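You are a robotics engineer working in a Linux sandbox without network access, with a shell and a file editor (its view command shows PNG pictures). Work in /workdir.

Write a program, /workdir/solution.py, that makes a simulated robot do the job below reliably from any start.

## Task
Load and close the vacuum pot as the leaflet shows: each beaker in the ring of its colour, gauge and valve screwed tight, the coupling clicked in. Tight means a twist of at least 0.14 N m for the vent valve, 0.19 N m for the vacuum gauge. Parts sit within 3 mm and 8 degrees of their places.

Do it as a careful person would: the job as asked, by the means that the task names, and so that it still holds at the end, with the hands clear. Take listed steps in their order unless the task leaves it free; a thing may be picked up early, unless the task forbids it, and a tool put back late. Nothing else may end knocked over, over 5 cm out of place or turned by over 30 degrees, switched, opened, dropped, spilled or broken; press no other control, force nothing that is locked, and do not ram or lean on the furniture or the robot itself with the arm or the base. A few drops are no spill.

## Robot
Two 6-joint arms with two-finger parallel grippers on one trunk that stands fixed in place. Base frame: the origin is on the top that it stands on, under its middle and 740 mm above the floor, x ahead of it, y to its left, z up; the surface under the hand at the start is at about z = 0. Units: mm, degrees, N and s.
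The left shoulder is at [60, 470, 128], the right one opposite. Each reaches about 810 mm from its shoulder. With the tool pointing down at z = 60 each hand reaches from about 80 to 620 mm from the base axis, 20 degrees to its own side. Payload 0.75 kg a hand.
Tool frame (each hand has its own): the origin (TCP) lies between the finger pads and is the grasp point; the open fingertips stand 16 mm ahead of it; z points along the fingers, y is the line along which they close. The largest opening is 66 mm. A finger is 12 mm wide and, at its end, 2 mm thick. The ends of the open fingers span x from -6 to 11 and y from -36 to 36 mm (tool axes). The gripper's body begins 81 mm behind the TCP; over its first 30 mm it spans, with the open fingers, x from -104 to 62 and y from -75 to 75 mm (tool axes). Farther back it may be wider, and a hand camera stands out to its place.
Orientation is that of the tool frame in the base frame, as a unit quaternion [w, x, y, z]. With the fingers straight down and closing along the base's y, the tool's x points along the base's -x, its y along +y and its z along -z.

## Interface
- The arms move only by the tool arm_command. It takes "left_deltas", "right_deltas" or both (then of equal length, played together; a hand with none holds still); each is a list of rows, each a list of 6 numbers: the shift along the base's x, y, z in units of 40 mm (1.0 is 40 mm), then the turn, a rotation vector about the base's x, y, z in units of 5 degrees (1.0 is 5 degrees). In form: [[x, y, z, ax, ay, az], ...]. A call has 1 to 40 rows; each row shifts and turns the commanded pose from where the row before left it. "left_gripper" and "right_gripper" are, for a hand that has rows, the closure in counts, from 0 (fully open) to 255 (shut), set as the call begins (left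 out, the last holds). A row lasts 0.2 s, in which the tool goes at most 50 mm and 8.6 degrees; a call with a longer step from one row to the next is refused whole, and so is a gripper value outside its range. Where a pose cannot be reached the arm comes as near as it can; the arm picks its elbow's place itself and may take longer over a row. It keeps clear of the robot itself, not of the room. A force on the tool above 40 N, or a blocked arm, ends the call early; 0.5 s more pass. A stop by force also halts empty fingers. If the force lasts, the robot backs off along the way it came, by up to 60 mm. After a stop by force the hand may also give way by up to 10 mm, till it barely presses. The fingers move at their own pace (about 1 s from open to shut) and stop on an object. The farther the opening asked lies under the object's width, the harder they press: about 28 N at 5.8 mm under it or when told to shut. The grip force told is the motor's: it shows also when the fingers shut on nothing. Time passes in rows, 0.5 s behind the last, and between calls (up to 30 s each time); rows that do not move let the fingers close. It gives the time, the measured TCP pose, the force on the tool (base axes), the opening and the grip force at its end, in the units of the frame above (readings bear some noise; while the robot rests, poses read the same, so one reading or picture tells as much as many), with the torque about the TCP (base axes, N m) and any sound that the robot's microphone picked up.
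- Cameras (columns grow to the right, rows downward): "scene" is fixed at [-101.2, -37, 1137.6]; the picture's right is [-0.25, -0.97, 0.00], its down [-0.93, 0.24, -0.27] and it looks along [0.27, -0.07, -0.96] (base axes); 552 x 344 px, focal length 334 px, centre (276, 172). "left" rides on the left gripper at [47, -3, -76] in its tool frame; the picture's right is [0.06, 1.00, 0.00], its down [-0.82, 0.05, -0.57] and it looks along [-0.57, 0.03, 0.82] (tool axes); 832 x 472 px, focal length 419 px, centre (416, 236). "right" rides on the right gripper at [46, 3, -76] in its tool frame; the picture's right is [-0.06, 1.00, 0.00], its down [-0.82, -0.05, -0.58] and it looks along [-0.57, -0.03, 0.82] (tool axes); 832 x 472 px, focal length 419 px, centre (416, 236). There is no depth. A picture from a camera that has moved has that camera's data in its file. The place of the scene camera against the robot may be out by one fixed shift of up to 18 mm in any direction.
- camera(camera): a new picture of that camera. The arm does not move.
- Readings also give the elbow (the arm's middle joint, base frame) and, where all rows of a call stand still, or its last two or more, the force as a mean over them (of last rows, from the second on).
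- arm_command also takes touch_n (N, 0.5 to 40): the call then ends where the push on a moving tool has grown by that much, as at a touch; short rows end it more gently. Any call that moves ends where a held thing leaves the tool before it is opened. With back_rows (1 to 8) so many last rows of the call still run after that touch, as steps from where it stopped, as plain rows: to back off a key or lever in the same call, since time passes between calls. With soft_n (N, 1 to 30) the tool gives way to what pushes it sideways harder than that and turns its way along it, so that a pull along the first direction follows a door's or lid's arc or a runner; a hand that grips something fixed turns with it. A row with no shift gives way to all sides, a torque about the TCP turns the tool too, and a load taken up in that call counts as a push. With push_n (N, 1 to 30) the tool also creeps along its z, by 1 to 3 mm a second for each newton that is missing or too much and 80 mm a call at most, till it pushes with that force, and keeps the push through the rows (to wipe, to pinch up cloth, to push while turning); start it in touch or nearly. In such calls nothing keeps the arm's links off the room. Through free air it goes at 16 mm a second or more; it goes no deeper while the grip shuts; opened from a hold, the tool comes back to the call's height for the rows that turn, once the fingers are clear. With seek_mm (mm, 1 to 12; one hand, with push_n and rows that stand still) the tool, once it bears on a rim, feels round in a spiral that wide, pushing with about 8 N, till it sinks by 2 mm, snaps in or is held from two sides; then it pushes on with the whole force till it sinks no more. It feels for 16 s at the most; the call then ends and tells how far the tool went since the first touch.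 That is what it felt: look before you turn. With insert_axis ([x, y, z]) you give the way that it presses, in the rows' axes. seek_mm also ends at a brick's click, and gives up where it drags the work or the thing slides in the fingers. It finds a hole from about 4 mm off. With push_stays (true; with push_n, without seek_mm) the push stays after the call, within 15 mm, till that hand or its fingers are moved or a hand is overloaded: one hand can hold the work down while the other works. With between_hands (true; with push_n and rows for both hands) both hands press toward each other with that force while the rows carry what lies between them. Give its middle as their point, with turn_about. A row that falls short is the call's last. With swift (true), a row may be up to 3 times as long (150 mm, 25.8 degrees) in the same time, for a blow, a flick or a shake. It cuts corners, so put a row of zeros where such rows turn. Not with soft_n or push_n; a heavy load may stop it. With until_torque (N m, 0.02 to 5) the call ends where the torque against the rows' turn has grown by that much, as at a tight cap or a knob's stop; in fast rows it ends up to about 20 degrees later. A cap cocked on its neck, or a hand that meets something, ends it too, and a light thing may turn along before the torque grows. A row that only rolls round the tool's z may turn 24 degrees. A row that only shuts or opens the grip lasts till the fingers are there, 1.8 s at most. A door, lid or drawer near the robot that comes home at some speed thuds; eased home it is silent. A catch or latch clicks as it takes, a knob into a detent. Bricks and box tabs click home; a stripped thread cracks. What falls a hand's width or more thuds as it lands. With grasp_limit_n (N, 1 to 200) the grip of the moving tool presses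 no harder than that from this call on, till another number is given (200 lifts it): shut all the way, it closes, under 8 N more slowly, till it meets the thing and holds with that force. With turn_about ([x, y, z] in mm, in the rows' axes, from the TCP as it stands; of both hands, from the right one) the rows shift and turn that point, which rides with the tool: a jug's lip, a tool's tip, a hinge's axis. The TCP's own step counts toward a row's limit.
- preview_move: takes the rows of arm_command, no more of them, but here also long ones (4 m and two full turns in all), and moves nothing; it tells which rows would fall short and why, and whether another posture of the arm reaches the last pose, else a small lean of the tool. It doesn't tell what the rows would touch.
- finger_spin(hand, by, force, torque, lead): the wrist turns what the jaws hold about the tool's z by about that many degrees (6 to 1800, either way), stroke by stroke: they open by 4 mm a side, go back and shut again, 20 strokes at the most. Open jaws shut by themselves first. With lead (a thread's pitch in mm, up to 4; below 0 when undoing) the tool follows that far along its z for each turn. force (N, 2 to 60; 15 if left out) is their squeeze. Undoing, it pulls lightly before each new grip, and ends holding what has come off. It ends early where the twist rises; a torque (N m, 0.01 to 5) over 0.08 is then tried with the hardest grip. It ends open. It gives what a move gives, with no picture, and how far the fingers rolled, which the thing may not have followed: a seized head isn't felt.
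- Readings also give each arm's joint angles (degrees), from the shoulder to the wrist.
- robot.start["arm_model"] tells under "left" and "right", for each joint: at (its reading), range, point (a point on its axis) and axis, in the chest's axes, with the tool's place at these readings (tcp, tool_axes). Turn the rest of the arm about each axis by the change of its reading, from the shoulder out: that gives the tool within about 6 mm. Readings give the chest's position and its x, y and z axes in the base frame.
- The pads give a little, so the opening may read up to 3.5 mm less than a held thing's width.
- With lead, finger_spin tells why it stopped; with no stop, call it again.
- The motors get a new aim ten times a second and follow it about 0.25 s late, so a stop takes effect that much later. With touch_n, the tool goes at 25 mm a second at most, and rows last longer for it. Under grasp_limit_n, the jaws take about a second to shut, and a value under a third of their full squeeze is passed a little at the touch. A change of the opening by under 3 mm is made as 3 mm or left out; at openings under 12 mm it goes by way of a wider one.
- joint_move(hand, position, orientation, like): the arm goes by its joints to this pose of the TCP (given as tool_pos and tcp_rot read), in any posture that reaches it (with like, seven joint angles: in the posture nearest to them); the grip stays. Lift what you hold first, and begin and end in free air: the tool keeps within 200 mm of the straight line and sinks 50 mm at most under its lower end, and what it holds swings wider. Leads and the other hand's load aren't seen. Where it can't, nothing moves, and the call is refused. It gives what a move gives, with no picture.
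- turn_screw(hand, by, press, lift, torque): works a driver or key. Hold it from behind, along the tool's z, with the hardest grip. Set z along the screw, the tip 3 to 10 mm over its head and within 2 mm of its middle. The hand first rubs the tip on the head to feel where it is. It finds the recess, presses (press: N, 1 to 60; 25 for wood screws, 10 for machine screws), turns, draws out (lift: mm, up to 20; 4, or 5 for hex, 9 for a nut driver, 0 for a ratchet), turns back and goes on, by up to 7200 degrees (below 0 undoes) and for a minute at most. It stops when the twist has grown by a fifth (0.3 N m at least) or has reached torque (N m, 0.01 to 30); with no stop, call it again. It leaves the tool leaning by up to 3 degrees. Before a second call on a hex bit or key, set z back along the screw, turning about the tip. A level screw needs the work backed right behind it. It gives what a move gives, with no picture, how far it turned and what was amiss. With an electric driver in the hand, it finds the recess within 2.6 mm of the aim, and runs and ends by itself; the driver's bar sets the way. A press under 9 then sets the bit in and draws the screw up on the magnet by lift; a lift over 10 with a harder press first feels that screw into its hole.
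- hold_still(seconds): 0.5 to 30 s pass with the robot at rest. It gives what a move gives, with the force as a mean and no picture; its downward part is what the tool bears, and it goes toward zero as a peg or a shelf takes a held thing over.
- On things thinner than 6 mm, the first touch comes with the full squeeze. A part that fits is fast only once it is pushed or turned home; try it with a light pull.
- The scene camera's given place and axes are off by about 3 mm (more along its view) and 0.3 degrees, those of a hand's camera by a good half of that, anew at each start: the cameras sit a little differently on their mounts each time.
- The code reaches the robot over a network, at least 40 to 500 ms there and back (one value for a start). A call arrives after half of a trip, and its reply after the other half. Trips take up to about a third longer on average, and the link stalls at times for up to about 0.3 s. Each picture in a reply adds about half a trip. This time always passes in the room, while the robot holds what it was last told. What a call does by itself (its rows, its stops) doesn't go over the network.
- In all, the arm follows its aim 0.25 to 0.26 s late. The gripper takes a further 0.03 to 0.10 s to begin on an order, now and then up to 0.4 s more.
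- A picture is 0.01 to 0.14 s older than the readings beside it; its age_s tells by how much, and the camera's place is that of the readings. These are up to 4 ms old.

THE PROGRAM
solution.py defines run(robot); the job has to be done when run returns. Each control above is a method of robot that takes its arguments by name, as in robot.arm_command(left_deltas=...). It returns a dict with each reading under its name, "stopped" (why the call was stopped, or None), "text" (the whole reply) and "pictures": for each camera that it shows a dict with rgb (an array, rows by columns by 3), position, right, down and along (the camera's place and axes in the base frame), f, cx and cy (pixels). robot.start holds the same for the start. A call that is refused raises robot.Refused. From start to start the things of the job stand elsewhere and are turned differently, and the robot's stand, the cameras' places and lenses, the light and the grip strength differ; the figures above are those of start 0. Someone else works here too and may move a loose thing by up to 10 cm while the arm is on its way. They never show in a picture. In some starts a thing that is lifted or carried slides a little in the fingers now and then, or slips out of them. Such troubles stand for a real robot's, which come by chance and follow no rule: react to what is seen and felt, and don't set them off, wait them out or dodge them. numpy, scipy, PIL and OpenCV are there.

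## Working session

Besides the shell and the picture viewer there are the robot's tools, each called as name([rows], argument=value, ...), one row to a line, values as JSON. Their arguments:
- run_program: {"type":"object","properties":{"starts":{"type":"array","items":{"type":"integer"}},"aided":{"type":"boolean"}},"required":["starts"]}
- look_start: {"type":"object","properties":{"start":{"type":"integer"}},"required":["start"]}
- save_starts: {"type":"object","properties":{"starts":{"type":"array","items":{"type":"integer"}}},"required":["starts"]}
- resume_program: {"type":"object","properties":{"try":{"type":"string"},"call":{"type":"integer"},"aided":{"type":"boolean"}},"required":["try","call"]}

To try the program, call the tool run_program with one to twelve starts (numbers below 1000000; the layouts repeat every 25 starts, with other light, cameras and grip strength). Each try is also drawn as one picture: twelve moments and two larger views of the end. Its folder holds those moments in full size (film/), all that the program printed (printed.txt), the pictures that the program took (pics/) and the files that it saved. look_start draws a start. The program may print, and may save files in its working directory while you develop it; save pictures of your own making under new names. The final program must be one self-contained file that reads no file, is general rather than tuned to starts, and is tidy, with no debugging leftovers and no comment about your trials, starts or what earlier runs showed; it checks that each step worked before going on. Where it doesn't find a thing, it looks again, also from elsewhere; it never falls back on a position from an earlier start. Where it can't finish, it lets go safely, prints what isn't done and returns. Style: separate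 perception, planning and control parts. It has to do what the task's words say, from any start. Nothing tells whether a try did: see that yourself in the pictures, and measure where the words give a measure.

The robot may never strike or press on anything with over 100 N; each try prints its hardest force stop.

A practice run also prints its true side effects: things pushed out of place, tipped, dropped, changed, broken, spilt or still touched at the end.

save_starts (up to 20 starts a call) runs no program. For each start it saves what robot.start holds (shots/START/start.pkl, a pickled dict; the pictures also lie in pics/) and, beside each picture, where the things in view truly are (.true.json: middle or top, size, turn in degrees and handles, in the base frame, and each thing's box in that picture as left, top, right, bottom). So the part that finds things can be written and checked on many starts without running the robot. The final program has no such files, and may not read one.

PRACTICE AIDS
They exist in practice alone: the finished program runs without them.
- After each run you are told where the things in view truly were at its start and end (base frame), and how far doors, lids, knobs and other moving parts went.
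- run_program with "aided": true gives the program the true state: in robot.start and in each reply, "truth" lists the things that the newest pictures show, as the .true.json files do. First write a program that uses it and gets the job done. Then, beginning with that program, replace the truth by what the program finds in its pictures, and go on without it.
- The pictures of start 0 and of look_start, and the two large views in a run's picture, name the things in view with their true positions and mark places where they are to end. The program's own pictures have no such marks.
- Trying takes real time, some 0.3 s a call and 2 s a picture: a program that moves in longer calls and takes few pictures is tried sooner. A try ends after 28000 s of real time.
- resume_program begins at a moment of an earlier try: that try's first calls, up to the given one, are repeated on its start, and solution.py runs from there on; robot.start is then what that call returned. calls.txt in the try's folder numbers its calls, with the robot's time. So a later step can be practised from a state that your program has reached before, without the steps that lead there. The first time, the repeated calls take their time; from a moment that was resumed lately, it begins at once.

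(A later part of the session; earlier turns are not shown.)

```bash
cd /workdir; cat src/10_geometry.py src/20_perception.py
```

```text
"""Load and close the vacuum pot.

The program has four parts:

* geometry:   rigid motions and the kinematics of the two arms,
* perception: models of the things, fitted to the hand cameras' pictures together
              with the errors of the arms, so that the robot calibrates itself as it looks,
* control:    moving a soft, sticking arm to where it is meant to be,
* planning:   the leaflet's steps, each one checked and if need be done again.

Units are mm, degrees, N and s. Poses are 4 x 4 matrices in the base frame.
"""
import contextlib
import itertools

import cv2
import numpy as np
from scipy.spatial.transform import Rotation


class Setback(Exception):
    """A step did not go as planned."""

    weight = 1


class Collision(Setback):
    """The hand has run into something, which is not to be tried often."""

    weight = 4


# --------------------------------------------------------------------------------------
# Geometry
# --------------------------------------------------------------------------------------

SIDES = ("left", "right")
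MIRROR = {"left": -1.0, "right": 1.0}
UPPER_ARM = np.array([59.5, 0.0, 300.0])
FOREARM = 300.0
WRIST_TO_TCP = 199.8
TOOL_DOWN = np.diag([-1.0, 1.0, -1.0])


def turn(vector):
    """Rotation matrix of a rotation vector in degrees."""
    return cv2.Rodrigues(np.radians(np.asarray(vector, float)))[0]


def turn_vector(rotation):
    """Rotation vector, in degrees, of a rotation matrix."""
    return np.degrees(Rotation.from_matrix(rotation).as_rotvec())


def about_y(angle):
    return turn([0, angle, 0])


def about_z(angle):
    return turn([0, 0, angle])


def pose(position, rotation=None):
    result = np.eye(4)
    result[:3, 3] = position
    if rotation is not None:
        result[:3, :3] = rotation
    return result


def inverse(motion):
    return pose(-motion[:3, :3].T @ motion[:3, 3], motion[:3, :3].T)


def apply(motion, points):
    return np.asarray(points, float) @ motion[:3, :3].T + motion[:3, 3]


def shifted(motion, shift):
    return pose(motion[:3, 3] + shift, motion[:3, :3])


def at_height(motion, z):
    return shifted(motion, [0, 0, z - motion[2, 3]])


def wrap(angle):
    return (angle + 180.0) % 360.0 - 180.0


def bearing(vector):
    return float(np.degrees(np.arctan2(vector[1], vector[0])))


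def direction(angle):
    return about_z(angle)[:, 0]


def yaw_of(motion):
    return bearing(motion[:3, 0])


def tilt_of(motion):
    return float(np.degrees(np.arccos(np.clip(abs(motion[2, 2]), 0, 1))))


def tool_pose(position, heading, pitch=0.0):
    """Fingers down, the camera looking towards `heading`; `pitch` lifts the fingers that way."""
    return pose(position, about_z(heading) @ about_y(-pitch) @ TOOL_DOWN)


def heading_of(tool):
    return bearing(np.cross(tool[:3, 1], [0, 0, 1]))


def shoulder(side):
    return np.array([60.0, -470.0 * MIRROR[side], 128.0])


def azimuth(side, position):
    """Bearing of a place from the arm's shoulder."""
    return bearing(np.asarray(position)[:2] - shoulder(side)[:2])


def forward(side, joints):
    """Nominal TCP pose, and a point on each joint's axis with the axis itself."""
    sign = MIRROR[side]
    point, frame = shoulder(side), np.eye(3)
    links = (np.zeros(3), UPPER_ARM, [0, 0, FOREARM], np.zeros(3), np.zeros(3), [0, 0, WRIST_TO_TCP])
    points, axes = [], []
    for angle, rolls, link in zip(joints, (1, 0, 0, 1, 0, 1), links):
        axis = np.array([0.0, 0.0, sign] if rolls else [0.0, 1.0, 0.0])
        points.append(point)
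        axes.append(frame @ axis)
        frame = frame @ turn(axis * angle)
        point = point + frame @ link
    return pose(point, frame), np.array(points), np.array(axes)


def jacobian(side, joints, point):
    """Shift of `point` (mm) and turn of the tool (degrees) for one degree of each joint."""
    _, points, axes = forward(side, joints)
    return np.vstack([np.radians(np.cross(axes, point - points)).T, axes.T])


def solve_joints(side, tool):
    """Joint angles (elbow up) of a nominal TCP pose."""
    sign = MIRROR[side]
    wrist = tool[:3, 3] - WRIST_TO_TCP * tool[:3, 2] - shoulder(side)
    reach, upper = np.hypot(wrist[0], wrist[1]), np.linalg.norm(UPPER_ARM)
    crank = np.degrees(np.arctan2(UPPER_ARM[0], UPPER_ARM[2]))
    cosine = (wrist @ wrist - upper ** 2 - FOREARM ** 2) / (2 * upper * FOREARM)
    bend = np.arccos(np.clip(cosine, -1, 1))
    lean = np.arctan2(reach, wrist[2]) - np.arctan2(FOREARM * np.sin(bend), upper + FOREARM * np.cos(bend))
    waist, lift, elbow = bearing(wrist), np.degrees(lean) - crank, np.degrees(bend) + crank
    rest = (about_z(waist) @ about_y(lift + elbow)).T @ tool[:3, :3]
    return np.array([sign * waist, lift, elbow, sign * bearing(rest[:2, 2]),
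                     np.degrees(np.arccos(np.clip(rest[2, 2], -1, 1))),
                     sign * bearing([-rest[2, 0], rest[2, 1]])])


def within_range(joints):
    """Whether the joints keep a margin from their stops and from the stretched arm."""
    return bool(np.all(joints > [-170, -100, 22, -120, 8, -173]) and np.all(joints < [170, 67, 172, 120, 123, 173]))


def pose_error(actual, wanted, point=(0, 0, 0)):
    """Shift of a point of the tool, and turn, that lead from `actual` to `wanted`."""
    return np.r_[apply(wanted, point) - apply(actual, point), turn_vector(wanted[:3, :3] @ actual[:3, :3].T)]


class Calibration:
    """How an arm and its camera differ from their readings.

    The 17 errors are: joint offsets (6), shift (3) and tilt (2) of the arm's foot,
    shift (3) and turn (3) of the camera on its mount.
    """

    SPREAD = np.r_[0.8, 0.8, 0.8, 3.0, 3.0, 3.0, 5.0, 5.0, 3.0, 0.25, 0.25, [1.2] * 3, [0.15] * 3]

    def __init__(self, side):
        self.side = side
        self.mount, self.mount_readings = np.eye(4), 0
        self.errors = np.zeros(len(self.SPREAD))

    def read_mount(self, joints, camera):
        """Average the camera's nominal place on the tool over readings taken together."""
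        self.mount_readings += 1
        step = pose_error(self.mount, inverse(forward(self.side, joints)[0]) @ camera) / self.mount_readings
        self.mount = pose(self.mount[:3, 3] + step[:3], turn(step[3:]) @ self.mount[:3, :3])

    def joints_behind(self, camera):
        """The joint readings that go with a reading of the camera's pose."""
        return solve_joints(self.side, camera @ inverse(self.mount))

    def _foot(self):
        centre = shoulder(self.side) * [1, 1, 0]
        tilt = turn([self.errors[9], self.errors[10], 0])
        return pose(centre - tilt @ centre + self.errors[6:9], tilt)

    def tool(self, joints):
        return self._foot() @ forward(self.side, joints + self.errors[:6])[0]

    def joints(self, tool):
        return solve_joints(self.side, inverse(self._foot()) @ tool) - self.errors[:6]

    def camera_in_tool(self):
        return pose(self.mount[:3, 3] + self.errors[11:14], turn(self.errors[14:17]) @ self.mount[:3, :3])

    def camera(self, reading):
        return self.tool(self.joints_behind(reading)) @ self.camera_in_tool()


# --------------------------------------------------------------------------------------
# Perception: pictures
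# --------------------------------------------------------------------------------------

# Log ratios red/green and blue/green, log brightness against the picture's bright parts; then their spreads.
COLOURS = {
    "red": ((1.05, 0.04, -0.7), (0.7, 0.2, 1.1)),
    "pink": ((0.32, 0.02, -0.15), (0.2, 0.12, 0.6)),
    "orange": ((0.72, -0.44, -0.5), (0.22, 0.22, 0.8)),
    "blue": ((-0.4, 0.4, -0.7), (0.3, 0.24, 1.0)),
    "teal": ((-0.22, 0.0, -0.5), (0.16, 0.14, 0.7)),
    "brass": ((0.27, -0.95, -0.7), (0.2, 0.45, 1.2)),
    "white": ((0.0, -0.02, 0.3), (0.14, 0.14, 0.35)),
    "black": ((0.03, -0.03, -1.2), (0.2, 0.2, 0.8)),
}

REDNESS, BRIGHTNESS = 0, 2

# A finger as its own camera sees it: x, y beyond half the opening, and z in the tool frame.
FINGER = np.array([[-26, 6, -57], [-1.5, 0, 16], [8.5, 0, 16], [20, 21, -35.5], [28, 23, -47], [28, 70, -47],
                   [-26, 110, -57]], float)


def camera_pose(shot):
    """The camera's pose as the readings give it."""
    left, _, right = np.linalg.svd(np.array([shot["right"], shot["down"], shot["along"]]).T)
    return pose(shot["position"], left @ right)


def sample(image, pixels):
    """An image's values at a two-dimensional array of places."""
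    if not pixels.size:
        return np.zeros(pixels.shape[:2] + image.shape[2:], image.dtype)
    return cv2.remap(image, pixels.astype(np.float32), None, cv2.INTER_LINEAR)


class MapStore:
    """Keeps the arrays that were used last, up to a number of bytes."""

    def __init__(self, room):
        self.room, self.arrays = room, {}

    def fetch(self, key, make):
        self.arrays[key] = self.arrays.pop(key) if key in self.arrays else make()
        while sum(array.nbytes for array in self.arrays.values()) > self.room:
            del self.arrays[next(iter(self.arrays))]
        return self.arrays[key]


class Picture:
    """A hand camera's picture, with the maps that models are matched against."""

    FULL_SCALE = 30000
    maps, numbers = MapStore(85e6), itertools.count()

    def __init__(self, shot, calibration, opening):
        self.number, self.calibration = next(self.numbers), calibration
        self.reading = camera_pose(shot)
        self.focal = float(shot["f"])
        self.centre = np.array([shot["cx"], shot["cy"]], np.float32) - 0.5
        self.rgb = np.asarray(shot["rgb"], np.uint8)
        self.clear = self._clear_of_fingers(opening)
        strength = np.sqrt(np.einsum("hijk,hijk->ij", self.slopes, self.slopes))
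        self.grain = max(0.02, float(np.median(strength[self.clear > 0])))

    @property
    def camera(self):
        return self.calibration.camera(self.reading)

    @property
    def slopes(self):
        """How steeply each colour changes to the right and downwards."""
        def make():
            smooth = cv2.GaussianBlur(np.sqrt(self.rgb.astype(np.float32) + 8), (0, 0), 0.7)
            return np.array([cv2.Sobel(smooth, cv2.CV_32F, *order, scale=1 / 8) for order in ((1, 0), (0, 1))])

        return self.maps.fetch((self.number, "slopes"), make)

    def _clear_of_fingers(self, opening):
        clear = np.ones(self.rgb.shape[:2], np.uint8)
        for sign in (1, -1):
            outline = apply(inverse(self.calibration.mount), (FINGER + [0, opening / 2, 0]) * [1, sign, 1])
            cv2.fillPoly(clear, [np.round(self.project(outline)).astype(np.int32)], 0)
        clear = cv2.erode(clear, cv2.getStructuringElement(cv2.MORPH_ELLIPSE, (19, 19)))
        return np.pad(clear[3:-3, 3:-3], 3)

    def project(self, points):
        """Pixels of points in the camera's frame."""
        return self.centre + self.focal * points[..., :2] / np.maximum(points[..., 2:], 1e-3)

    def normals(self, points, tangents):
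        """Unit normals, in the picture, of edges in the camera's frame."""
        along = tangents[..., :2] * points[..., 2:] - points[..., :2] * tangents[..., 2:]
        along = along / (np.hypot(along[..., :1], along[..., 1:]) + 1e-9)
        return np.concatenate([along[..., 1:], -along[..., :1]], axis=-1)

    def shows(self, points):
        return sample(self.clear, self.project(points)[None])[0] > 0

    @property
    def tones(self):
        """Each pixel's colour in the terms of COLOURS."""
        def make():
            red, green, blue = cv2.split(np.log(cv2.GaussianBlur(self.rgb.astype(np.float32), (0, 0), 0.8) + 6))
            bright = (red + green + blue) / 3
            level = np.float32(np.percentile(bright[::3, ::3][self.clear[::3, ::3] > 0], 75))
            return np.array([red - green, blue - green, bright - level])

        return self.maps.fetch((self.number, "tones"), make)

    def _field(self, kind):
        if kind == "edges":
            right, down = self.slopes
            xx, yy, xy = (np.einsum("ijk,ijk->ij", *pair) for pair in ((right, right), (down, down), (right, down)))
            return np.dstack([xx - yy, 2 * xy]) * (self.clear / (xx + yy + (4 * self.grain) ** 2))[..., None]
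        misfits = (np.square((tone - middle) / spread) for tone, middle, spread in zip(self.tones, *COLOURS[kind]))
        return self.clear * np.exp(-0.5 * sum(map(np.square, misfits)))

    def measure(self, kind, blur, points):
        """How much of a colour or, for "edges", of an edge with its doubled angle shows at the points.

        The maps are kept as whole numbers and, the more they are blurred, at ever lower resolution.
        """
        def make():
            sharp = self.maps.fetch((self.number, kind), lambda: (self._field(kind) * self.FULL_SCALE).astype(np.int16))
            return cv2.resize(cv2.GaussianBlur(sharp, (0, 0), blur), None, fx=zoom, fy=zoom)

        zoom = min(1.0, 1.1 / blur)
        blurred = self.maps.fetch((self.number, kind, blur), make)
        return sample(blurred, (self.project(points) + 0.5) * zoom - 0.5) / np.float32(self.FULL_SCALE)

    def edges_near(self, pixels, normals, window):
        """For each model point, the offset along its normal of the likeliest edge, and a weight."""
        steps = np.arange(-window - 0.5, window + 0.75, 0.5)
        places = pixels[:, None] + steps[:, None] * normals[:, None]
        slope_x, slope_y = (sample(slope, places) for slope in self.slopes)
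        normal_x, normal_y = normals[:, 0, None, None], normals[:, 1, None, None]
        across = np.linalg.norm(slope_x * normal_x + slope_y * normal_y, axis=2)
        along = np.linalg.norm(slope_x * normal_y - slope_y * normal_x, axis=2)
        before, middle, after = across[:, :-2], across[:, 1:-1], across[:, 2:]
        peaks = (middle >= before) & (middle > after) & (middle > 1.7 * along[:, 1:-1]) & (middle > 2 * self.grain)
        peaks = peaks * middle / (middle + 4 * self.grain) * sample(self.clear, places[:, 1:-1])
        best = np.arange(len(pixels)), np.argmax(peaks * np.exp(-1.5 * (steps[1:-1] / window) ** 2), axis=1)
        bend = np.minimum(before[best] - 2 * middle[best] + after[best], -1e-6)
        return steps[1:-1][best[1]] + np.clip(0.25 * (before[best] - after[best]) / bend, -0.5, 0.5), peaks[best]


# --------------------------------------------------------------------------------------
# Perception: what the things look like
# --------------------------------------------------------------------------------------

def circle(radius, z, x=0.0, y=0.0):
    """Points and tangents of a level circle."""
    angles = np.linspace(0, 2 * np.pi, int(np.clip(3 * radius, 24, 150)), endpoint=False)
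    outward = np.c_[np.cos(angles), np.sin(angles), 0 * angles]
    return [x, y, z] + radius * outward, np.cross([0, 0, 1], outward)


def line(start, end):
    start, span = np.array(start, float), np.subtract(end, start)
    count = int(np.clip(np.linalg.norm(span) / 2, 6, 40))
    return start + np.linspace(0.1, 0.9, count)[:, None] * span, np.tile(span / np.linalg.norm(span), (count, 1))


def lines(*corners):
    return [line(start, end) for start, end in zip(corners, corners[1:])]


class Shape:
    """A thing's edges, colours and bulk in its own frame, whose origin is the middle of its foot.

    patches: (colour, points); walls: cones (foot radius, foot z, top radius, top z) round the z axis, which
    show as outlines; solids: tubes (x, y, inner radius, outer radius, foot z, top z), which hide what is behind.
    A thing that is not round has a key: (the turns that leave its edges much alike, a colour channel,
    points where that channel is high, points where it is low). To be recognised, the merits of its sightings
    must add up to `least_merit` times its size.
    """

    least_merit = 0.3

    def __init__(self, edges, patches=(), walls=(), solids=(), key=None):
        self.edges, self.patches, self.walls, self.solids, self.key = edges, patches, walls, solids, key
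        self.keyed = key is not None
        points = np.vstack([points for points, _ in edges])
        self.radius = float(np.hypot(points[:, 0], points[:, 1]).max())
        self.height = float(points[:, 2].max())
        self.small = self.radius < 50
        self.size = len(points)
        self.sketch = [np.vstack([part[np.linspace(0, len(part), int(1.8 * len(part) ** 0.5), False, dtype=int)]
                                  for part in parts]) for parts in zip(*edges)]

    def outline(self, eye):
        """Points, tangents and edge numbers of all that may show as an edge from `eye`."""
        edges = list(self.edges)
        for foot_radius, foot_z, top_radius, top_z in self.walls:
            level = foot_radius + (top_radius - foot_radius) * (eye[2] - foot_z) / (top_z - foot_z)
            spread = np.degrees(np.arccos(np.clip(level / max(np.hypot(eye[0], eye[1]), 1e-6), -1, 1)))
            for sign in (1, -1):
                outward = direction(bearing(eye) + sign * spread)
                edges.append(line(foot_radius * outward + [0, 0, foot_z], top_radius * outward + [0, 0, top_z]))
        numbers = np.concatenate([np.full(len(points), number) for number, (points, _) in enumerate(edges)])
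        return np.vstack([points for points, _ in edges]), np.vstack([tangents for _, tangents in edges]), numbers

    def hides(self, points, eye):
        """Which of the points lie behind this shape's bulk."""
        hidden = np.zeros(len(points), bool)
        rays = eye - points
        rise = np.where(np.abs(rays[:, 2]) < 1e-6, 1e-6, rays[:, 2])
        for x, y, inner, outer, foot, top in self.solids:
            enter, leave = np.clip(np.sort([(z - points[:, 2]) / rise for z in (foot + 0.3, top - 0.3)], 0), 0, 1)
            start, run = points[:, :2] - [x, y], rays[:, :2]
            nearest = np.clip(-(start * run).sum(axis=1) / ((run ** 2).sum(axis=1) + 1e-9), enter, leave)
            first, closest, last = np.linalg.norm(start + np.array([enter, nearest, leave])[..., None] * run, axis=2)
            hidden |= (leave > enter) & (closest < outer - 0.2) & (np.maximum(first, last) > inner + 0.2)
        return hidden


class Toppled(Shape):
    """A round shape, with patches of colour on it, that has tipped over by `tilt` towards x.

    Its frame is level and lies on the shape's axis, `middle` from its foot.
    """

    def __init__(self, upright, patches, middle, tilt):
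        self.upright, self.tilt = upright, tilt
        self.tipping = pose([0, 0, 0], about_y(tilt)) @ pose([0, 0, -middle])
        points, tangents, numbers = self.outline(np.array([100.0, 0.0, 300.0]))
        super().__init__([(points[numbers == number], tangents[numbers == number]) for number in np.unique(numbers)],
                         [(colour, apply(self.tipping, patch)) for colour, patch in patches])
        self.keyed = tilt < 180

    def rest(self, turned=0.0):
        """How high its frame stands over the ground, if it is turned by so much towards upright."""
        return -min((points @ about_y(turned))[:, 2].min() for points, _ in self.edges)

    def outline(self, eye):
        points, tangents, numbers = self.upright.outline(apply(inverse(self.tipping), eye))
        return apply(self.tipping, points), tangents @ self.tipping[:3, :3].T, numbers

    def hides(self, points, eye):
        return self.upright.hides(apply(inverse(self.tipping), points), apply(inverse(self.tipping), eye))


class ToppledBeaker(Toppled):
    """Its edges are faint, so that clutter easily passes for it. Its frame lies in the middle of the resin."""

    TILTS = (17, 63, 74, 87, 102)
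    least_merit = 0.6

    def __init__(self, upright, tilt):
        super().__init__(upright, [("pink", circle(8, 20.2)[0][::3])] if upright.patches else [], 20.2, tilt)


def toppled_fitting(tilt, colour, sections):
    """A fitting of round sections (radius, foot z, top z); the widest one is coloured and the others are brass."""
    radius, foot, top = max(sections)
    stems = [section for section in sections if section[0] < radius]
    rims = [(radius, foot), (radius, top)] + [(size, low if low < foot else high) for size, low, high in stems]
    upright = Shape([circle(size - 0.3, z) for size, z in rims],
                    walls=[(size, low, size, high) for size, low, high in sections],
                    solids=[(0, 0, 0, size - 0.3, low, high) for size, low, high in sections])
    middle = (foot + top) / 2
    body = circle(0.7 * radius, foot)[0] if tilt == 180 else circle(5, radius / 2)[0] @ about_y(tilt) + [0, 0, middle]
    brass = np.vstack([line((0, 0, low), (0, 0, high))[0] for _, low, high in stems])
    return Toppled(upright, [(colour, body), ("brass", brass)], middle, tilt)


BOARD_TOP = 8.0
SEATS = [("red", (30.4, 30.4)), ("white", (-30.4, 30.4)), ("grey", (30.4, -30.4)), ("red", (-30.4, -30.4))]
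PORT_SPACING = 60.0
RIB = np.vstack([circle(3.9, z, 73.3)[0] for z in (25, 35, 44)])
PORTS = [circle(7.6, 44, 0, y)[0] for y in (PORT_SPACING, -PORT_SPACING)]

POT = Shape(
    [circle(78.7, 74), circle(80.3, 73.5), circle(92.5, 69), circle(78.0, 8.6),
     *lines((78, -3.9, 45.6), (69.1, -3.9, 45.6), (69.1, 3.9, 45.6), (78, 3.9, 45.6)),
     *(line((x, y, 10), (x, y, 45)) for x in (69.1, 78) for y in (-3.9, 3.9))],
    solids=[(0, 0, 78.7, 80.3, 0, 74), (0, 0, 80, 92.5, 66, 69), (73.3, 0, 0, 4, 8, 45.6)],
    key=(range(0, 360, 3), BRIGHTNESS, np.vstack([RIB @ about_z(12), RIB @ about_z(-12)]), RIB))
CARRIER = Shape(
    [circle(75.2, 4), circle(7, 58), *(circle(radius, 16, *seat) for _, seat in SEATS for radius in (17.7, 21.5)),
     *lines((75, -5.4, 4), (67.1, -5.4, 4), (67.1, 5.4, 4), (75, 5.4, 4))],
    patches=[("teal", circle(70, 4)[0][::5]),
             *((colour, circle(19.6, 16, *seat)[0][::4]) for colour, seat in SEATS if colour != "grey")],
    walls=[(7.5, 4, 7.5, 57)],
    solids=[(0, 0, 0, 75.2, 0, 4), (0, 0, 0, 7, 4, 58), *((*seat, 17.7, 21.5, 4, 16) for _, seat in SEATS)],
    key=((0, 180), BRIGHTNESS, *(circle(19.6, 16, *seat)[0] for _, seat in SEATS[1:3])))
RESIN = np.vstack([circle(radius, 40.4)[0] for radius in (5, 10, 14)])
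PLAIN_BEAKER, RED_BEAKER = (
    Shape([circle(19.6, 52), circle(17.6, 52), circle(17.5, 40.4), circle(16.6, 0.3)], patches,
          walls=[(16.7, 2, 18.1, 40)], solids=[(0, 0, 0, 16.4, 0, 40.4)])
    for patches in ([], [("red", circle(12, 40.4)[0])]))
RING = Shape([circle(radius, z) for radius in (92, 82) for z in (11.7, 1.3)], [("orange", circle(87, 12)[0][::2])],
             solids=[(0, 0, 82, 92, 0, 12)])
LID = Shape(
    [circle(92.9, 23.9), circle(92.9, 13.6),
     *lines(*((10.9 * x, 73.6 * y, 44) for x, y in ((1, -1), (1, 1), (-1, 1), (-1, -1), (1, -1)))),
     *(circle(radius, 44, 0, y) for y in (PORT_SPACING, -PORT_SPACING) for radius in (9.65, 5.3)),
     circle(9.65, 44), circle(7.3, 44)],
    patches=[("red", PORTS[0][::2]), ("blue", PORTS[1][::2])],
    solids=[(0, y, 0, 11, 24, 44) for y in range(-63, 64, 9)], key=((0, 180), REDNESS, *PORTS))
GAUGE = Shape([circle(20.05, 42.3), circle(23.05, 41), circle(23, 22)],
              [("white", circle(12, 42.3)[0]), ("black", circle(21.7, 41.4)[0][::2])],
              walls=[(23, 22, 23, 41)], solids=[(0, 0, 0, 22.8, 22, 41)])
VALVE = Shape([circle(12.3, 42), circle(12.3, 24.7), circle(3.65, 42)],
              [("red", circle(8.5, 42)[0]), ("brass", circle(1.5, 42.5)[0][::4])],
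              walls=[(12.8, 26, 12.8, 40)], solids=[(0, 0, 0, 12.3, 24.5, 42)])
COUPLING = Shape([circle(3.93, 52), circle(4.85, 35.7), circle(8.87, 33.4), circle(8.8, 14.9)],
                 [("blue", circle(7, 33.7)[0]), ("brass", circle(2, 52)[0][::3])],
                 walls=[(4.6, 47, 3.93, 52), (8.85, 14.5, 8.85, 33.5)],
                 solids=[(0, 0, 0, 3.9, 34, 52), (0, 0, 0, 4.6, 35, 47), (0, 0, 0, 8.7, 14.5, 33.7)])
TOPPLED = {
    **{shape: [ToppledBeaker(shape, tilt) for tilt in ToppledBeaker.TILTS] for shape in (PLAIN_BEAKER, RED_BEAKER)},
    GAUGE: [toppled_fitting(tilt, "black", [(6.3, 0, 10), (9.3, 10, 22), (23.0, 22, 41.5)]) for tilt in (54, 90, 180)],
    VALVE: [toppled_fitting(tilt, "red", [(4.7, 0, 10), (7.9, 10, 20), (12.5, 24.5, 42)]) for tilt in (71, 90, 180)],
    COUPLING: [toppled_fitting(90, "blue", [(3.6, 0, 14.5), (8.85, 14.5, 33.7), (4.3, 33.7, 52)])],
}
```

```bash
cd /workdir; cat src/25_scene.py
```

```text
# --------------------------------------------------------------------------------------
# Perception: where the things are
# --------------------------------------------------------------------------------------

def motions(offsets):
    """Poses of shifts and rotation vectors, six numbers each."""
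    offsets = np.asarray(offsets, float)
    result = np.tile(np.eye(4), offsets.shape[:-1] + (1, 1))
    result[..., :3, :3] = Rotation.from_rotvec(np.radians(offsets[..., 3:])).as_matrix()
    result[..., :3, 3] = offsets[..., :3]
    return result


def offset_between(first, second):
    return pose_error(np.eye(4), inverse(first) @ second)


def variances(sideways, height, tilt, yaw):
    return np.diag(np.square([sideways, sideways, height, tilt, tilt, yaw], dtype=float))


def in_grip(along_pads, across_pads, swing, twist):
    """Covariance, in the tool's frame, of a thing that slides, swings and twists between the pads."""
    return np.diag(np.square([0.6 * along_pads, across_pads, along_pads, 0.25 * swing, swing, twist], dtype=float))


def carried(place):
    """How small motions of a frame show as motions of something fixed to it at `place`."""
    back = place[:3, :3].T
    return np.block([[back, back @ np.radians(np.cross(place[:3, 3], np.eye(3)))], [np.zeros((3, 3)), back]])


SEARCH_REACH = 190.0
STANDING = variances(2, 0.1, 0.05, 2)
MISLAID = variances(30, 0.1, 0.05, 30)


def grid(*axes):
    return np.array(np.meshgrid(*axes, indexing="ij"), float).reshape(len(axes), -1).T


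def steps_within(reach, step):
    count = int(np.ceil(reach / step))
    return np.arange(-count, count + 1) * step


def upright(place, z):
    return pose([place[0, 3], place[1, 3], z], about_z(yaw_of(place)))


class Thing:
    """Something on the table. Its `place` is given against the tool of the arm that holds it (`holder`), or
    against the thing that it has been put on (`base`), or else in the base frame."""

    def __init__(self, name, shape, foot_z):
        self.name, self.shape, self.foot_z = name, shape, foot_z
        self.postures = [shape] + TOPPLED.get(shape, [])
        self.place = pose([0, 0, foot_z])
        self.holder = self.base = None
        self.known = False

    @property
    def pose(self):
        if self.holder:
            return self.holder.tool @ self.place
        return self.base.pose @ self.place if self.base else self.place

    @property
    def toppled(self):
        return self.shape is not self.postures[0]

    @property
    def stack(self):
        """The thing itself and all that it rests on."""
        return [self] + (self.base.stack if self.base else [])

    @property
    def position(self):
        return self.pose[:3, 3]

    def rides_with(self, picture):
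        """Whether it is held by the hand whose camera took the picture."""
        return self.holder is not None and self.holder.calibration is picture.calibration

    def seen_from(self, picture):
        """Its pose in a picture's camera frame."""
        if self.rides_with(picture):
            return inverse(picture.calibration.camera_in_tool()) @ self.place
        return inverse(picture.camera) @ self.pose

    def pixel_size(self, picture):
        """How many mm a pixel spans at its top."""
        return np.linalg.norm(apply(self.seen_from(picture), [0, 0, self.shape.height])) / picture.focal

    def best_views(self, pictures):
        """The pictures that have most of it in view, the best first; a mere glimpse is easily misread."""
        shares = np.array([picture.shows(apply(self.seen_from(picture), self.shape.sketch[0])).mean()
                           for picture in pictures])
        return [pictures[index] for index in np.argsort(-shares) if shares[index] >= 0.6 * shares.max()]


class Sighting:
    """A shape fitted to the edges of one picture.

    `seen` is its pose in the camera's frame; an offset d from there has the log likelihood
    pull.d - d.information.d / 2. `support` is the share of its edges in view that the picture bears out.
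    """

    def __init__(self, picture, outline, start, prior, window):
        self.picture, self.seen = picture, start
        self.information, self.pull = np.zeros((6, 6)), np.zeros(6)
        self.support = self.count = 0
        points, tangents, numbers = outline
        stiffness = np.linalg.inv(prior)
        for width in np.r_[np.geomspace(window, 2.0, 2 + int(window / 2)), 2.0]:
            shown = picture.shows(apply(self.seen, points))
            shown &= np.bincount(numbers, shown)[numbers] > 3
            if shown.sum() < 12:
                self.support = 0
                return
            self._refine(points[shown], tangents[shown], numbers[shown], width, start, stiffness)

    @property
    def merit(self):
        return self.support ** 4 * self.count

    def _refine(self, points, tangents, numbers, window, start, stiffness):
        """One robust step. Each edge has an offset of its own, for errors of the model and for blur."""
        picture, rotation = self.picture, self.seen[:3, :3]
        placed = apply(self.seen, points)
        normals = picture.normals(placed, tangents @ rotation.T)
        misfit, quality = picture.edges_near(picture.project(placed), normals, window)
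        scale = picture.focal / placed[:, 2:]
        outward = scale * np.c_[normals, -(normals * placed[:, :2]).sum(axis=1) / placed[:, 2]] @ rotation
        own = numbers[:, None] == np.unique(numbers)
        slopes = np.c_[outward, np.radians(np.cross(points, outward)), own]
        restraint = np.diag(np.r_[np.zeros(6), 1 / (0.25 ** 2 + (0.12 * (scale.T @ own)[0] / own.sum(axis=0)) ** 2)])
        prior = np.pad(stiffness, (0, own.shape[1]))
        drift = np.pad(offset_between(start, self.seen), (0, own.shape[1]))
        noise, step = window / 4, np.zeros(slopes.shape[1])
        for _ in range(4):
            weights = quality / (noise ** 2 + (misfit - slopes @ step) ** 2)
            normal = slopes.T @ (weights[:, None] * slopes) + restraint
            step = np.linalg.solve(normal + prior, slopes.T @ (weights * misfit) - prior @ drift)
        self.seen = self.seen @ motions(step[:6])
        self.information = normal[:6, :6] - normal[:6, 6:] @ np.linalg.solve(normal[6:, 6:], normal[6:, :6])
        self.pull = stiffness @ (drift + step)[:6]
        self.count = len(points)
        self.support = float(np.mean((quality > 0) & (np.abs(misfit - slopes @ step) < 0.8)))


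class Scene:
    """A Kalman filter over the errors of both arms and the places of all things."""

    GATE = 30.0
    NOISE = variances(0.15, 0.25, 0.15, 0.15)

    def __init__(self, calibrations, things):
        self.calibrations, self.things = list(calibrations), list(things)
        sizes = [len(Calibration.SPREAD)] * len(self.calibrations) + [6] * len(self.things)
        self.slots = {member: slice(end - size, end)
                      for member, size, end in zip(self.calibrations + self.things, sizes, np.cumsum(sizes))}
        self.covariance = np.zeros((sum(sizes), sum(sizes)))
        self.dice = np.random.default_rng(0)
        for calibration in self.calibrations:
            self.forget(calibration, np.diag(Calibration.SPREAD ** 2))

    def forget(self, member, covariance):
        """Keep the estimate of an arm's errors or of a thing's place, but start its uncertainty afresh."""
        slot = self.slots[member]
        self.covariance[slot, :] = self.covariance[:, slot] = 0
        self.covariance[slot, slot] = covariance

    def loosen(self, thing, covariance):
        """Allow for a motion of a thing, in its own frame or if held in the tool's. A round one's turn is left out."""
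        frame = carried(thing.place) if thing.holder else np.eye(6)
        frame[5] *= thing.shape.keyed
        self.covariance[self.slots[thing], self.slots[thing]] += frame @ covariance @ frame.T

    def put(self, thing, place, covariance, holder=None, base=None):
        thing.place, thing.holder, thing.base, thing.known = place, holder, base, True
        self.forget(thing, 0)
        self.loosen(thing, covariance)

    def slopes(self, thing, picture):
        """How the thing's pose in a picture depends on the state."""
        seen = thing.seen_from(picture)
        slopes = np.zeros((6, len(self.covariance)))
        for member in thing.stack:
            slopes[:, self.slots[member]] = carried(inverse(member.pose) @ thing.pose)
        for calibration in {picture.calibration, thing.holder.calibration if thing.holder else picture.calibration}:
            for index, errors in enumerate(np.eye(len(Calibration.SPREAD)) * 1e-3):
                calibration.errors += errors
                slopes[:, self.slots[calibration].start + index] = offset_between(seen, thing.seen_from(picture)) / 1e-3
                calibration.errors -= errors
        return slopes

    def uncertainty(self, thing, picture):
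        slopes = self.slopes(thing, picture)
        return slopes @ self.covariance @ slopes.T + self.NOISE

    def fuse(self, thing, sighting, roughness=1.0):
        """Take a sighting in, unless it is too surprising; returns how surprising it is."""
        slopes = self.slopes(thing, sighting.picture)
        shared = self.covariance @ slopes.T
        expected = slopes @ shared + self.NOISE * roughness ** 2
        information = sighting.information
        predicted = offset_between(sighting.seen, thing.seen_from(sighting.picture))
        gain = np.linalg.inv(np.eye(6) + information @ expected)
        force = gain @ (sighting.pull - information @ predicted)
        final = predicted + expected @ force
        surprise = final @ information @ final - 2 * sighting.pull @ final + force @ expected @ force
        if surprise < self.GATE:
            change = shared @ force
            self.covariance -= shared @ gain @ information @ shared.T
            self.covariance = (self.covariance + self.covariance.T) / 2
            for calibration in self.calibrations:
                calibration.errors += change[self.slots[calibration]]
            for other in self.things:
                other.place = other.place @ motions(change[self.slots[other]])
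            if thing.holder:
                meant = sighting.seen @ motions(predicted + slopes @ change)
                thing.place = thing.place @ motions(offset_between(thing.seen_from(sighting.picture), meant))
        return surprise

    def hidden(self, thing, seen, points, picture):
        """Which points of a thing, at the pose `seen`, lie behind itself or another thing."""
        hidden = thing.shape.hides(points, inverse(seen)[:3, 3])
        for other in self.things:
            if other.known and other is not thing:
                to_other = inverse(other.seen_from(picture))
                hidden |= other.shape.hides(apply(to_other @ seen, points), to_other[:3, 3])
        return hidden

    def fit(self, thing, picture, seen, prior, window):
        points, tangents, numbers = thing.shape.outline(inverse(seen)[:3, 3])
        open_view = ~self.hidden(thing, seen, points, picture)
        return Sighting(picture, (points[open_view], tangents[open_view], numbers[open_view]), seen, prior, window)

    def match(self, thing, picture, poses, blur):
        """How well the picture's edges and colours go with the thing at each of many poses in the camera's frame."""
        shape = thing.shape
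        kept = ~shape.hides(shape.sketch[0], inverse(poses[len(poses) // 2])[:3, 3])
        points, tangents = (part[kept].astype(np.float32) for part in shape.sketch)

        def scores(batch):
            rotations, origins = batch[:, :3, :3].transpose(0, 2, 1), batch[:, None, :3, 3]
            placed = points @ rotations + origins
            across, down = picture.normals(placed, tangents @ rotations).T
            straight, slanted = picture.measure("edges", blur, placed).T
            edges = np.sum(straight * (across ** 2 - down ** 2) + slanted * 2 * across * down, axis=0)
            colours = sum(picture.measure(colour, blur, patch.astype(np.float32) @ rotations + origins).mean(axis=1)
                          for colour, patch in shape.patches)
            return edges / max(len(points), 1) + 0.6 * colours / max(len(shape.patches), 1)

        batches = np.array_split(poses.astype(np.float32), len(poses) // 800 + 1)
        return np.concatenate([scores(batch) for batch in batches])

    def search(self, thing, pictures, reach, turning=0.0):
        """The offsets from its place, within `reach` and `turning`, at which the thing matches the pictures best."""
        views = [(picture, thing.seen_from(picture)) for picture in pictures]
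        pixel = min(thing.pixel_size(picture) for picture in pictures)
        deviations = np.sqrt(np.diag(self.uncertainty(thing, pictures[0])))
        rise, tilt = deviations[2], deviations[3:5].max()
        rises = [0.0] if rise * thing.shape.radius < 500 * pixel ** 2 else [-1.3 * rise, 0.0, 1.3 * rise]

        def scores(offsets, step):
            blur, poses = float(np.ceil(1.1 * step / pixel)) / 2, motions(offsets)
            return sum(self.match(thing, picture, seen @ poses, blur) for picture, seen in views)

        def refine(peak):
            for scale in (1.0, 0.7, 0.45, 0.3):
                fineness = max(scale * step, 2 * pixel)
                if thing.shape.keyed and scale in (1.0, 0.45):
                    shifts = steps_within(2 * step * (scale == 1.0 and thing.shape.small), step)
                    near = grid(peak[0] + shifts, peak[1] + shifts, *peak[2:5], steps_within(turning, fineness))
                    peak = near[np.argmax(scores(near, fineness))]
                ray = inverse(views[0][1] @ motions(peak))[:3, 3]
                spread = [step / 2, step / 2, rise, tilt, tilt, step * thing.shape.keyed]
                draws = scale * self.dice.normal(size=(150, 6)) * spread
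                draws[:, :2] += draws[:, 2:3] * np.clip(ray[:2] / ray[2], -2, 2)
                near = peak + np.vstack([np.zeros(6), draws])
                rated = scores(near, fineness)
                peak = near[np.argmax(rated)]
            return rated.max(), peak

        step = max(4 * pixel, reach / (50 if thing.shape.small else 32))
        offsets = grid(steps_within(reach, step), steps_within(reach, step), rises, 0, 0, 0)
        offsets = offsets[self.is_vacant(thing, apply(thing.pose, offsets[:, :3]))]
        if not len(offsets):
            return []
        yaws = range(0, 180, 15) if thing.toppled and thing.shape.keyed and turning > 90 else [0]
        coarse = np.max([scores(offsets + [0, 0, 0, 0, 0, yaw], step) for yaw in yaws], axis=0)
        least, found = max(0.6 * coarse.max(), 0.02), []
        while len(found) < 5 and coarse.max() > least:
            peak = offsets[np.argmax(coarse)]
            coarse[np.hypot(*(offsets - peak)[:, :2].T) < 2.5 * step] = -np.inf
            found.append(refine(peak))
        found.sort(key=lambda candidate: -candidate[0])
        return [peak for score, peak in found if score >= 0.8 * found[0][0]]

    def search_grip(self, thing, picture, spread):
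        """The offsets, drawn from the uncertainty of a held thing's place, at which it matches the picture best."""
        seen, root = thing.seen_from(picture), np.linalg.cholesky(spread)

        def ranked(centre, scale, count, blur):
            offsets = centre + scale * self.dice.normal(size=(count, 6)) @ root.T
            return offsets[np.argsort(-self.match(thing, picture, seen @ motions(offsets), blur))]

        offsets, peaks = ranked(np.zeros(6), 1.2, 5000, 3.0), []
        poses = seen @ motions(offsets)
        points = thing.shape.sketch[0][::4]
        pixels = picture.project(points @ poses[:, :3, :3].transpose(0, 2, 1) + poses[:, None, :3, 3])
        while len(peaks) < 12 and len(offsets):
            peaks.append(offsets[0])
            apart = np.linalg.norm(pixels - pixels[0], axis=2).mean(axis=1) > 5
            offsets, pixels = offsets[apart], pixels[apart]
        for scale, blur in ((0.3, 2.0), (0.15, 1.5), (0.07, 1.0)):
            peaks = [ranked(peak, scale, 120, blur)[0] for peak in peaks]
        return [np.zeros(6)] + peaks

    def is_vacant(self, thing, positions):
        """Whether no other thing of a like size is known to be at each of the positions."""
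        vacant = np.ones(len(positions), bool)
        for other in self.things:
            if other.known and other is not thing and other.shape.small and thing.shape.small:
                apart = positions - other.position
                vacant &= (np.hypot(*apart[:, :2].T) > other.postures[0].radius) | (np.abs(apart[:, 2]) > 30)
        return vacant

    def sight(self, thing, picture, reach=0.0, turning=0.0):
        """Fit the thing where it is expected, or within `reach` of there; None if it does not show."""
        seen, spread = thing.seen_from(picture), self.uncertainty(thing, picture)
        pixel = thing.pixel_size(picture)
        deviations = np.sqrt(np.diag(spread))
        reach, turning = max(reach, 3 * deviations[:2].max()), max(turning, min(3 * deviations[5], 180))
        blur = np.hypot(0.5 * deviations[2], thing.shape.radius * np.radians(deviations[3:5].max())) / pixel
        if thing.holder and max(reach, 3 * deviations[2]) > 6 * pixel:
            offsets = self.search_grip(thing, picture, spread)
        elif reach > 3 * pixel and not thing.holder:
            offsets = self.search(thing, [picture], reach, turning)
        else:
            offsets = [np.zeros(6)]
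        support, share = (0.55, 0.15) if reach > 6 else (0.42, 0.05)
        if thing.rides_with(picture):
            support = 0.62 if reach > 9 else 0.72
        prior = spread + variances(3 * pixel, 0.1, 0.1, 1.5)
        windows = [3.5] if blur < 1.5 else [3.5, 7.0]
        fits = [self.fit(thing, picture, seen @ motions(offset), prior, window)
                for offset in offsets for window in windows]
        fits = [fit for fit in fits if fit.support > support and fit.count >= max(20, share * thing.shape.size)]
        return max(fits, key=lambda fit: fit.merit, default=None)

    def observe(self, thing, picture):
        """Refine a known thing's place, and the arm's errors, by a picture; returns whether it showed there.

        From afar, edges that lie close together get mixed up, so a poor fit counts as a rough one, not as a move.
        """
        sighting = self.sight(thing, picture)
        roughnesses = (1, 3) if thing.holder is None and thing.pixel_size(picture) > 0.45 else (1,)
        return sighting is not None and any(self.fuse(thing, sighting, rough) < self.GATE for rough in roughnesses)

    def track(self, things, pictures, drifts):
        """Observe a thing and what it rests on, allowing ever more drift until it shows; returns those that showed."""
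        missing = list(things)
        for drift in drifts:
            covariance, sought = self.covariance.copy(), missing
            for thing in sought:
                self.loosen(thing, drift)
            missing = [thing for thing in sought if not any([self.observe(thing, picture) for picture in pictures])]
            if missing == sought:
                self.covariance = covariance
            if things[0] not in missing:
                break
        return [thing for thing in things if thing not in missing]

    def calibrate(self, anchor, pictures):
        """A first estimate of an arm's errors from one large thing, which may be moved between two pictures."""
        calibration, height = pictures[0].calibration, anchor.place[2, 3]
        sightings = []
        for picture in pictures:
            sighting = self.sight(anchor, picture, SEARCH_REACH, 40 if sightings else 180)
            if sighting and sighting.support > 0.6:
                sightings.append(sighting)
                anchor.place = upright(picture.camera @ sighting.seen, height)
        if len(sightings) < 4:
            return False

        def explain(moved_at):
            calibration.errors[:] = 0
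            for roughness in (20, 6, 4):
                self.forget(calibration, np.diag(Calibration.SPREAD ** 2))
                cost = 8.0 if moved_at else 0.0
                for number, sighting in enumerate(sightings):
                    if number in (0, moved_at):
                        self.put(anchor, upright(sighting.picture.camera @ sighting.seen, height), MISLAID)
                    cost += min(self.fuse(anchor, sighting, roughness), self.GATE)
            return cost + np.sum((calibration.errors / Calibration.SPREAD) ** 2)

        explain(min(range(len(sightings)), key=explain))
        return True

    def candidates(self, thing, pictures, reach):
        """The likeliest places of what a standing thing rests on, if it is within `reach` of its own place."""
        place, origin = thing.stack[-1].place, thing.pose
        return [upright(origin @ motions(offset) @ inverse(origin) @ place, place[2, 3] + offset[2])
                for offset in self.search(thing, pictures, reach, 180)]

    def discover(self, thing, pictures, reach):
        """Look for a standing thing, with all that it rests on, within `reach` of its place in several pictures."""
        bottom = thing.stack[-1]
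        place = bottom.place
        for bottom.place in self.candidates(thing, pictures, reach):
            if any(self.sight(thing, picture) for picture in pictures):
                return True
        bottom.place = place
        return False

    def recognise(self, thing, landmarks, pictures, around, reach):
        """Find a thing within `reach` of a pose, at that height or on the ground, in any posture.

        The first of the landmarks on it tells where it is, and the last how it is turned.
        """
        guesses = [(thing.shape, around[2, 3]), (thing.postures[0], thing.foot_z)]
        guesses += [(shape, ground + shape.rest()) for shape in thing.postures[1:] for ground in (BOARD_TOP, 0)]
        landmark, rise = landmarks[0], BOARD_TOP / 2 if thing.foot_z else 0.4
        best = 0.0, thing.shape, around
        for thing.shape, height in guesses:
            spread = variances(2, rise / 2, 2.5, 2) if thing.toppled else variances(2, rise, 0.05, 2)
            self.put(thing, at_height(around, height), spread)
            places = [place for place in self.candidates(landmark, pictures, reach) if place[2, 3] > -BOARD_TOP]
            for thing.place in places + [place @ pose([0, 0, 0], about_z(180)) for place in places if thing.toppled]:
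                sightings = (self.sight(landmark, picture) for picture in pictures)
                merit = sum(sighting.merit for sighting in sightings if sighting)
                if merit > max(best[0], landmark.shape.least_merit * landmark.shape.size):
                    best = merit, thing.shape, thing.place
        merit, thing.shape, place = best
        self.put(thing, place, variances(1.5, rise / 4, 2.5 if thing.toppled else 0.05, 2))
        views = landmark.best_views(pictures)
        if merit and landmarks[-1] is not landmark:
            self.discover(landmarks[-1], views, 2)
        if merit and landmarks[-1].shape.key:
            self.orient(landmarks[-1], views)
        thing.known = merit > 0
        return thing.known

    def reconcile(self, pictures, roughness):
        """Estimate everything afresh from pictures of standing things, starting from what is known so far."""
        things = [thing for thing in self.things if thing.known]
        sightings = [(thing, self.sight(thing, picture)) for picture in pictures for thing in things]
        sightings = sorted((pair for pair in sightings if pair[1]), key=lambda pair: -pair[1].support * pair[1].count)
        for calibration in self.calibrations:
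            self.forget(calibration, np.diag(Calibration.SPREAD ** 2))
        for thing in things:
            self.put(thing, upright(thing.place, thing.foot_z), MISLAID)
        for thing, sighting in sightings:
            self.fuse(thing, sighting, roughness)

    def tone(self, thing, points, picture, channel):
        """A colour channel of the picture at points of a thing, leaving out glare; NaN where they do not show."""
        seen = thing.seen_from(picture)
        shown = picture.shows(apply(seen, points))
        if shown.any():
            shown &= ~self.hidden(thing, seen, points + [0, 0, 0.5], picture)
        if shown.mean() < 0.3:
            return np.nan
        return np.percentile(sample(picture.tones[channel], picture.project(apply(seen, points[shown]))[None]), 30)

    def orient(self, thing, pictures):
        """Turn a thing that is not round, with all that it rests on, to where its key and then its edges show best."""
        turns, channel, high, low = thing.shape.key
        bottom = thing.stack[-1]

        def contrast(picture):
            return np.nan_to_num(self.tone(thing, high, picture, channel) - self.tone(thing, low, picture, channel))

        def agreement(picture):
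            fit = self.fit(thing, picture, thing.seen_from(picture), variances(1.5, 0.5, 0.3, 0.5), 3.0)
            return fit.support * fit.count

        for angles, rate in ((turns, contrast), (steps_within(10, 1.5), agreement)):
            places = [bottom.place @ pose([0, 0, 0], about_z(angle)) for angle in angles]
            ratings = np.zeros(len(places))
            for picture in pictures:
                for index, bottom.place in enumerate(places):
                    ratings[index] += rate(picture)
            bottom.place = places[np.argmax(ratings)]
```

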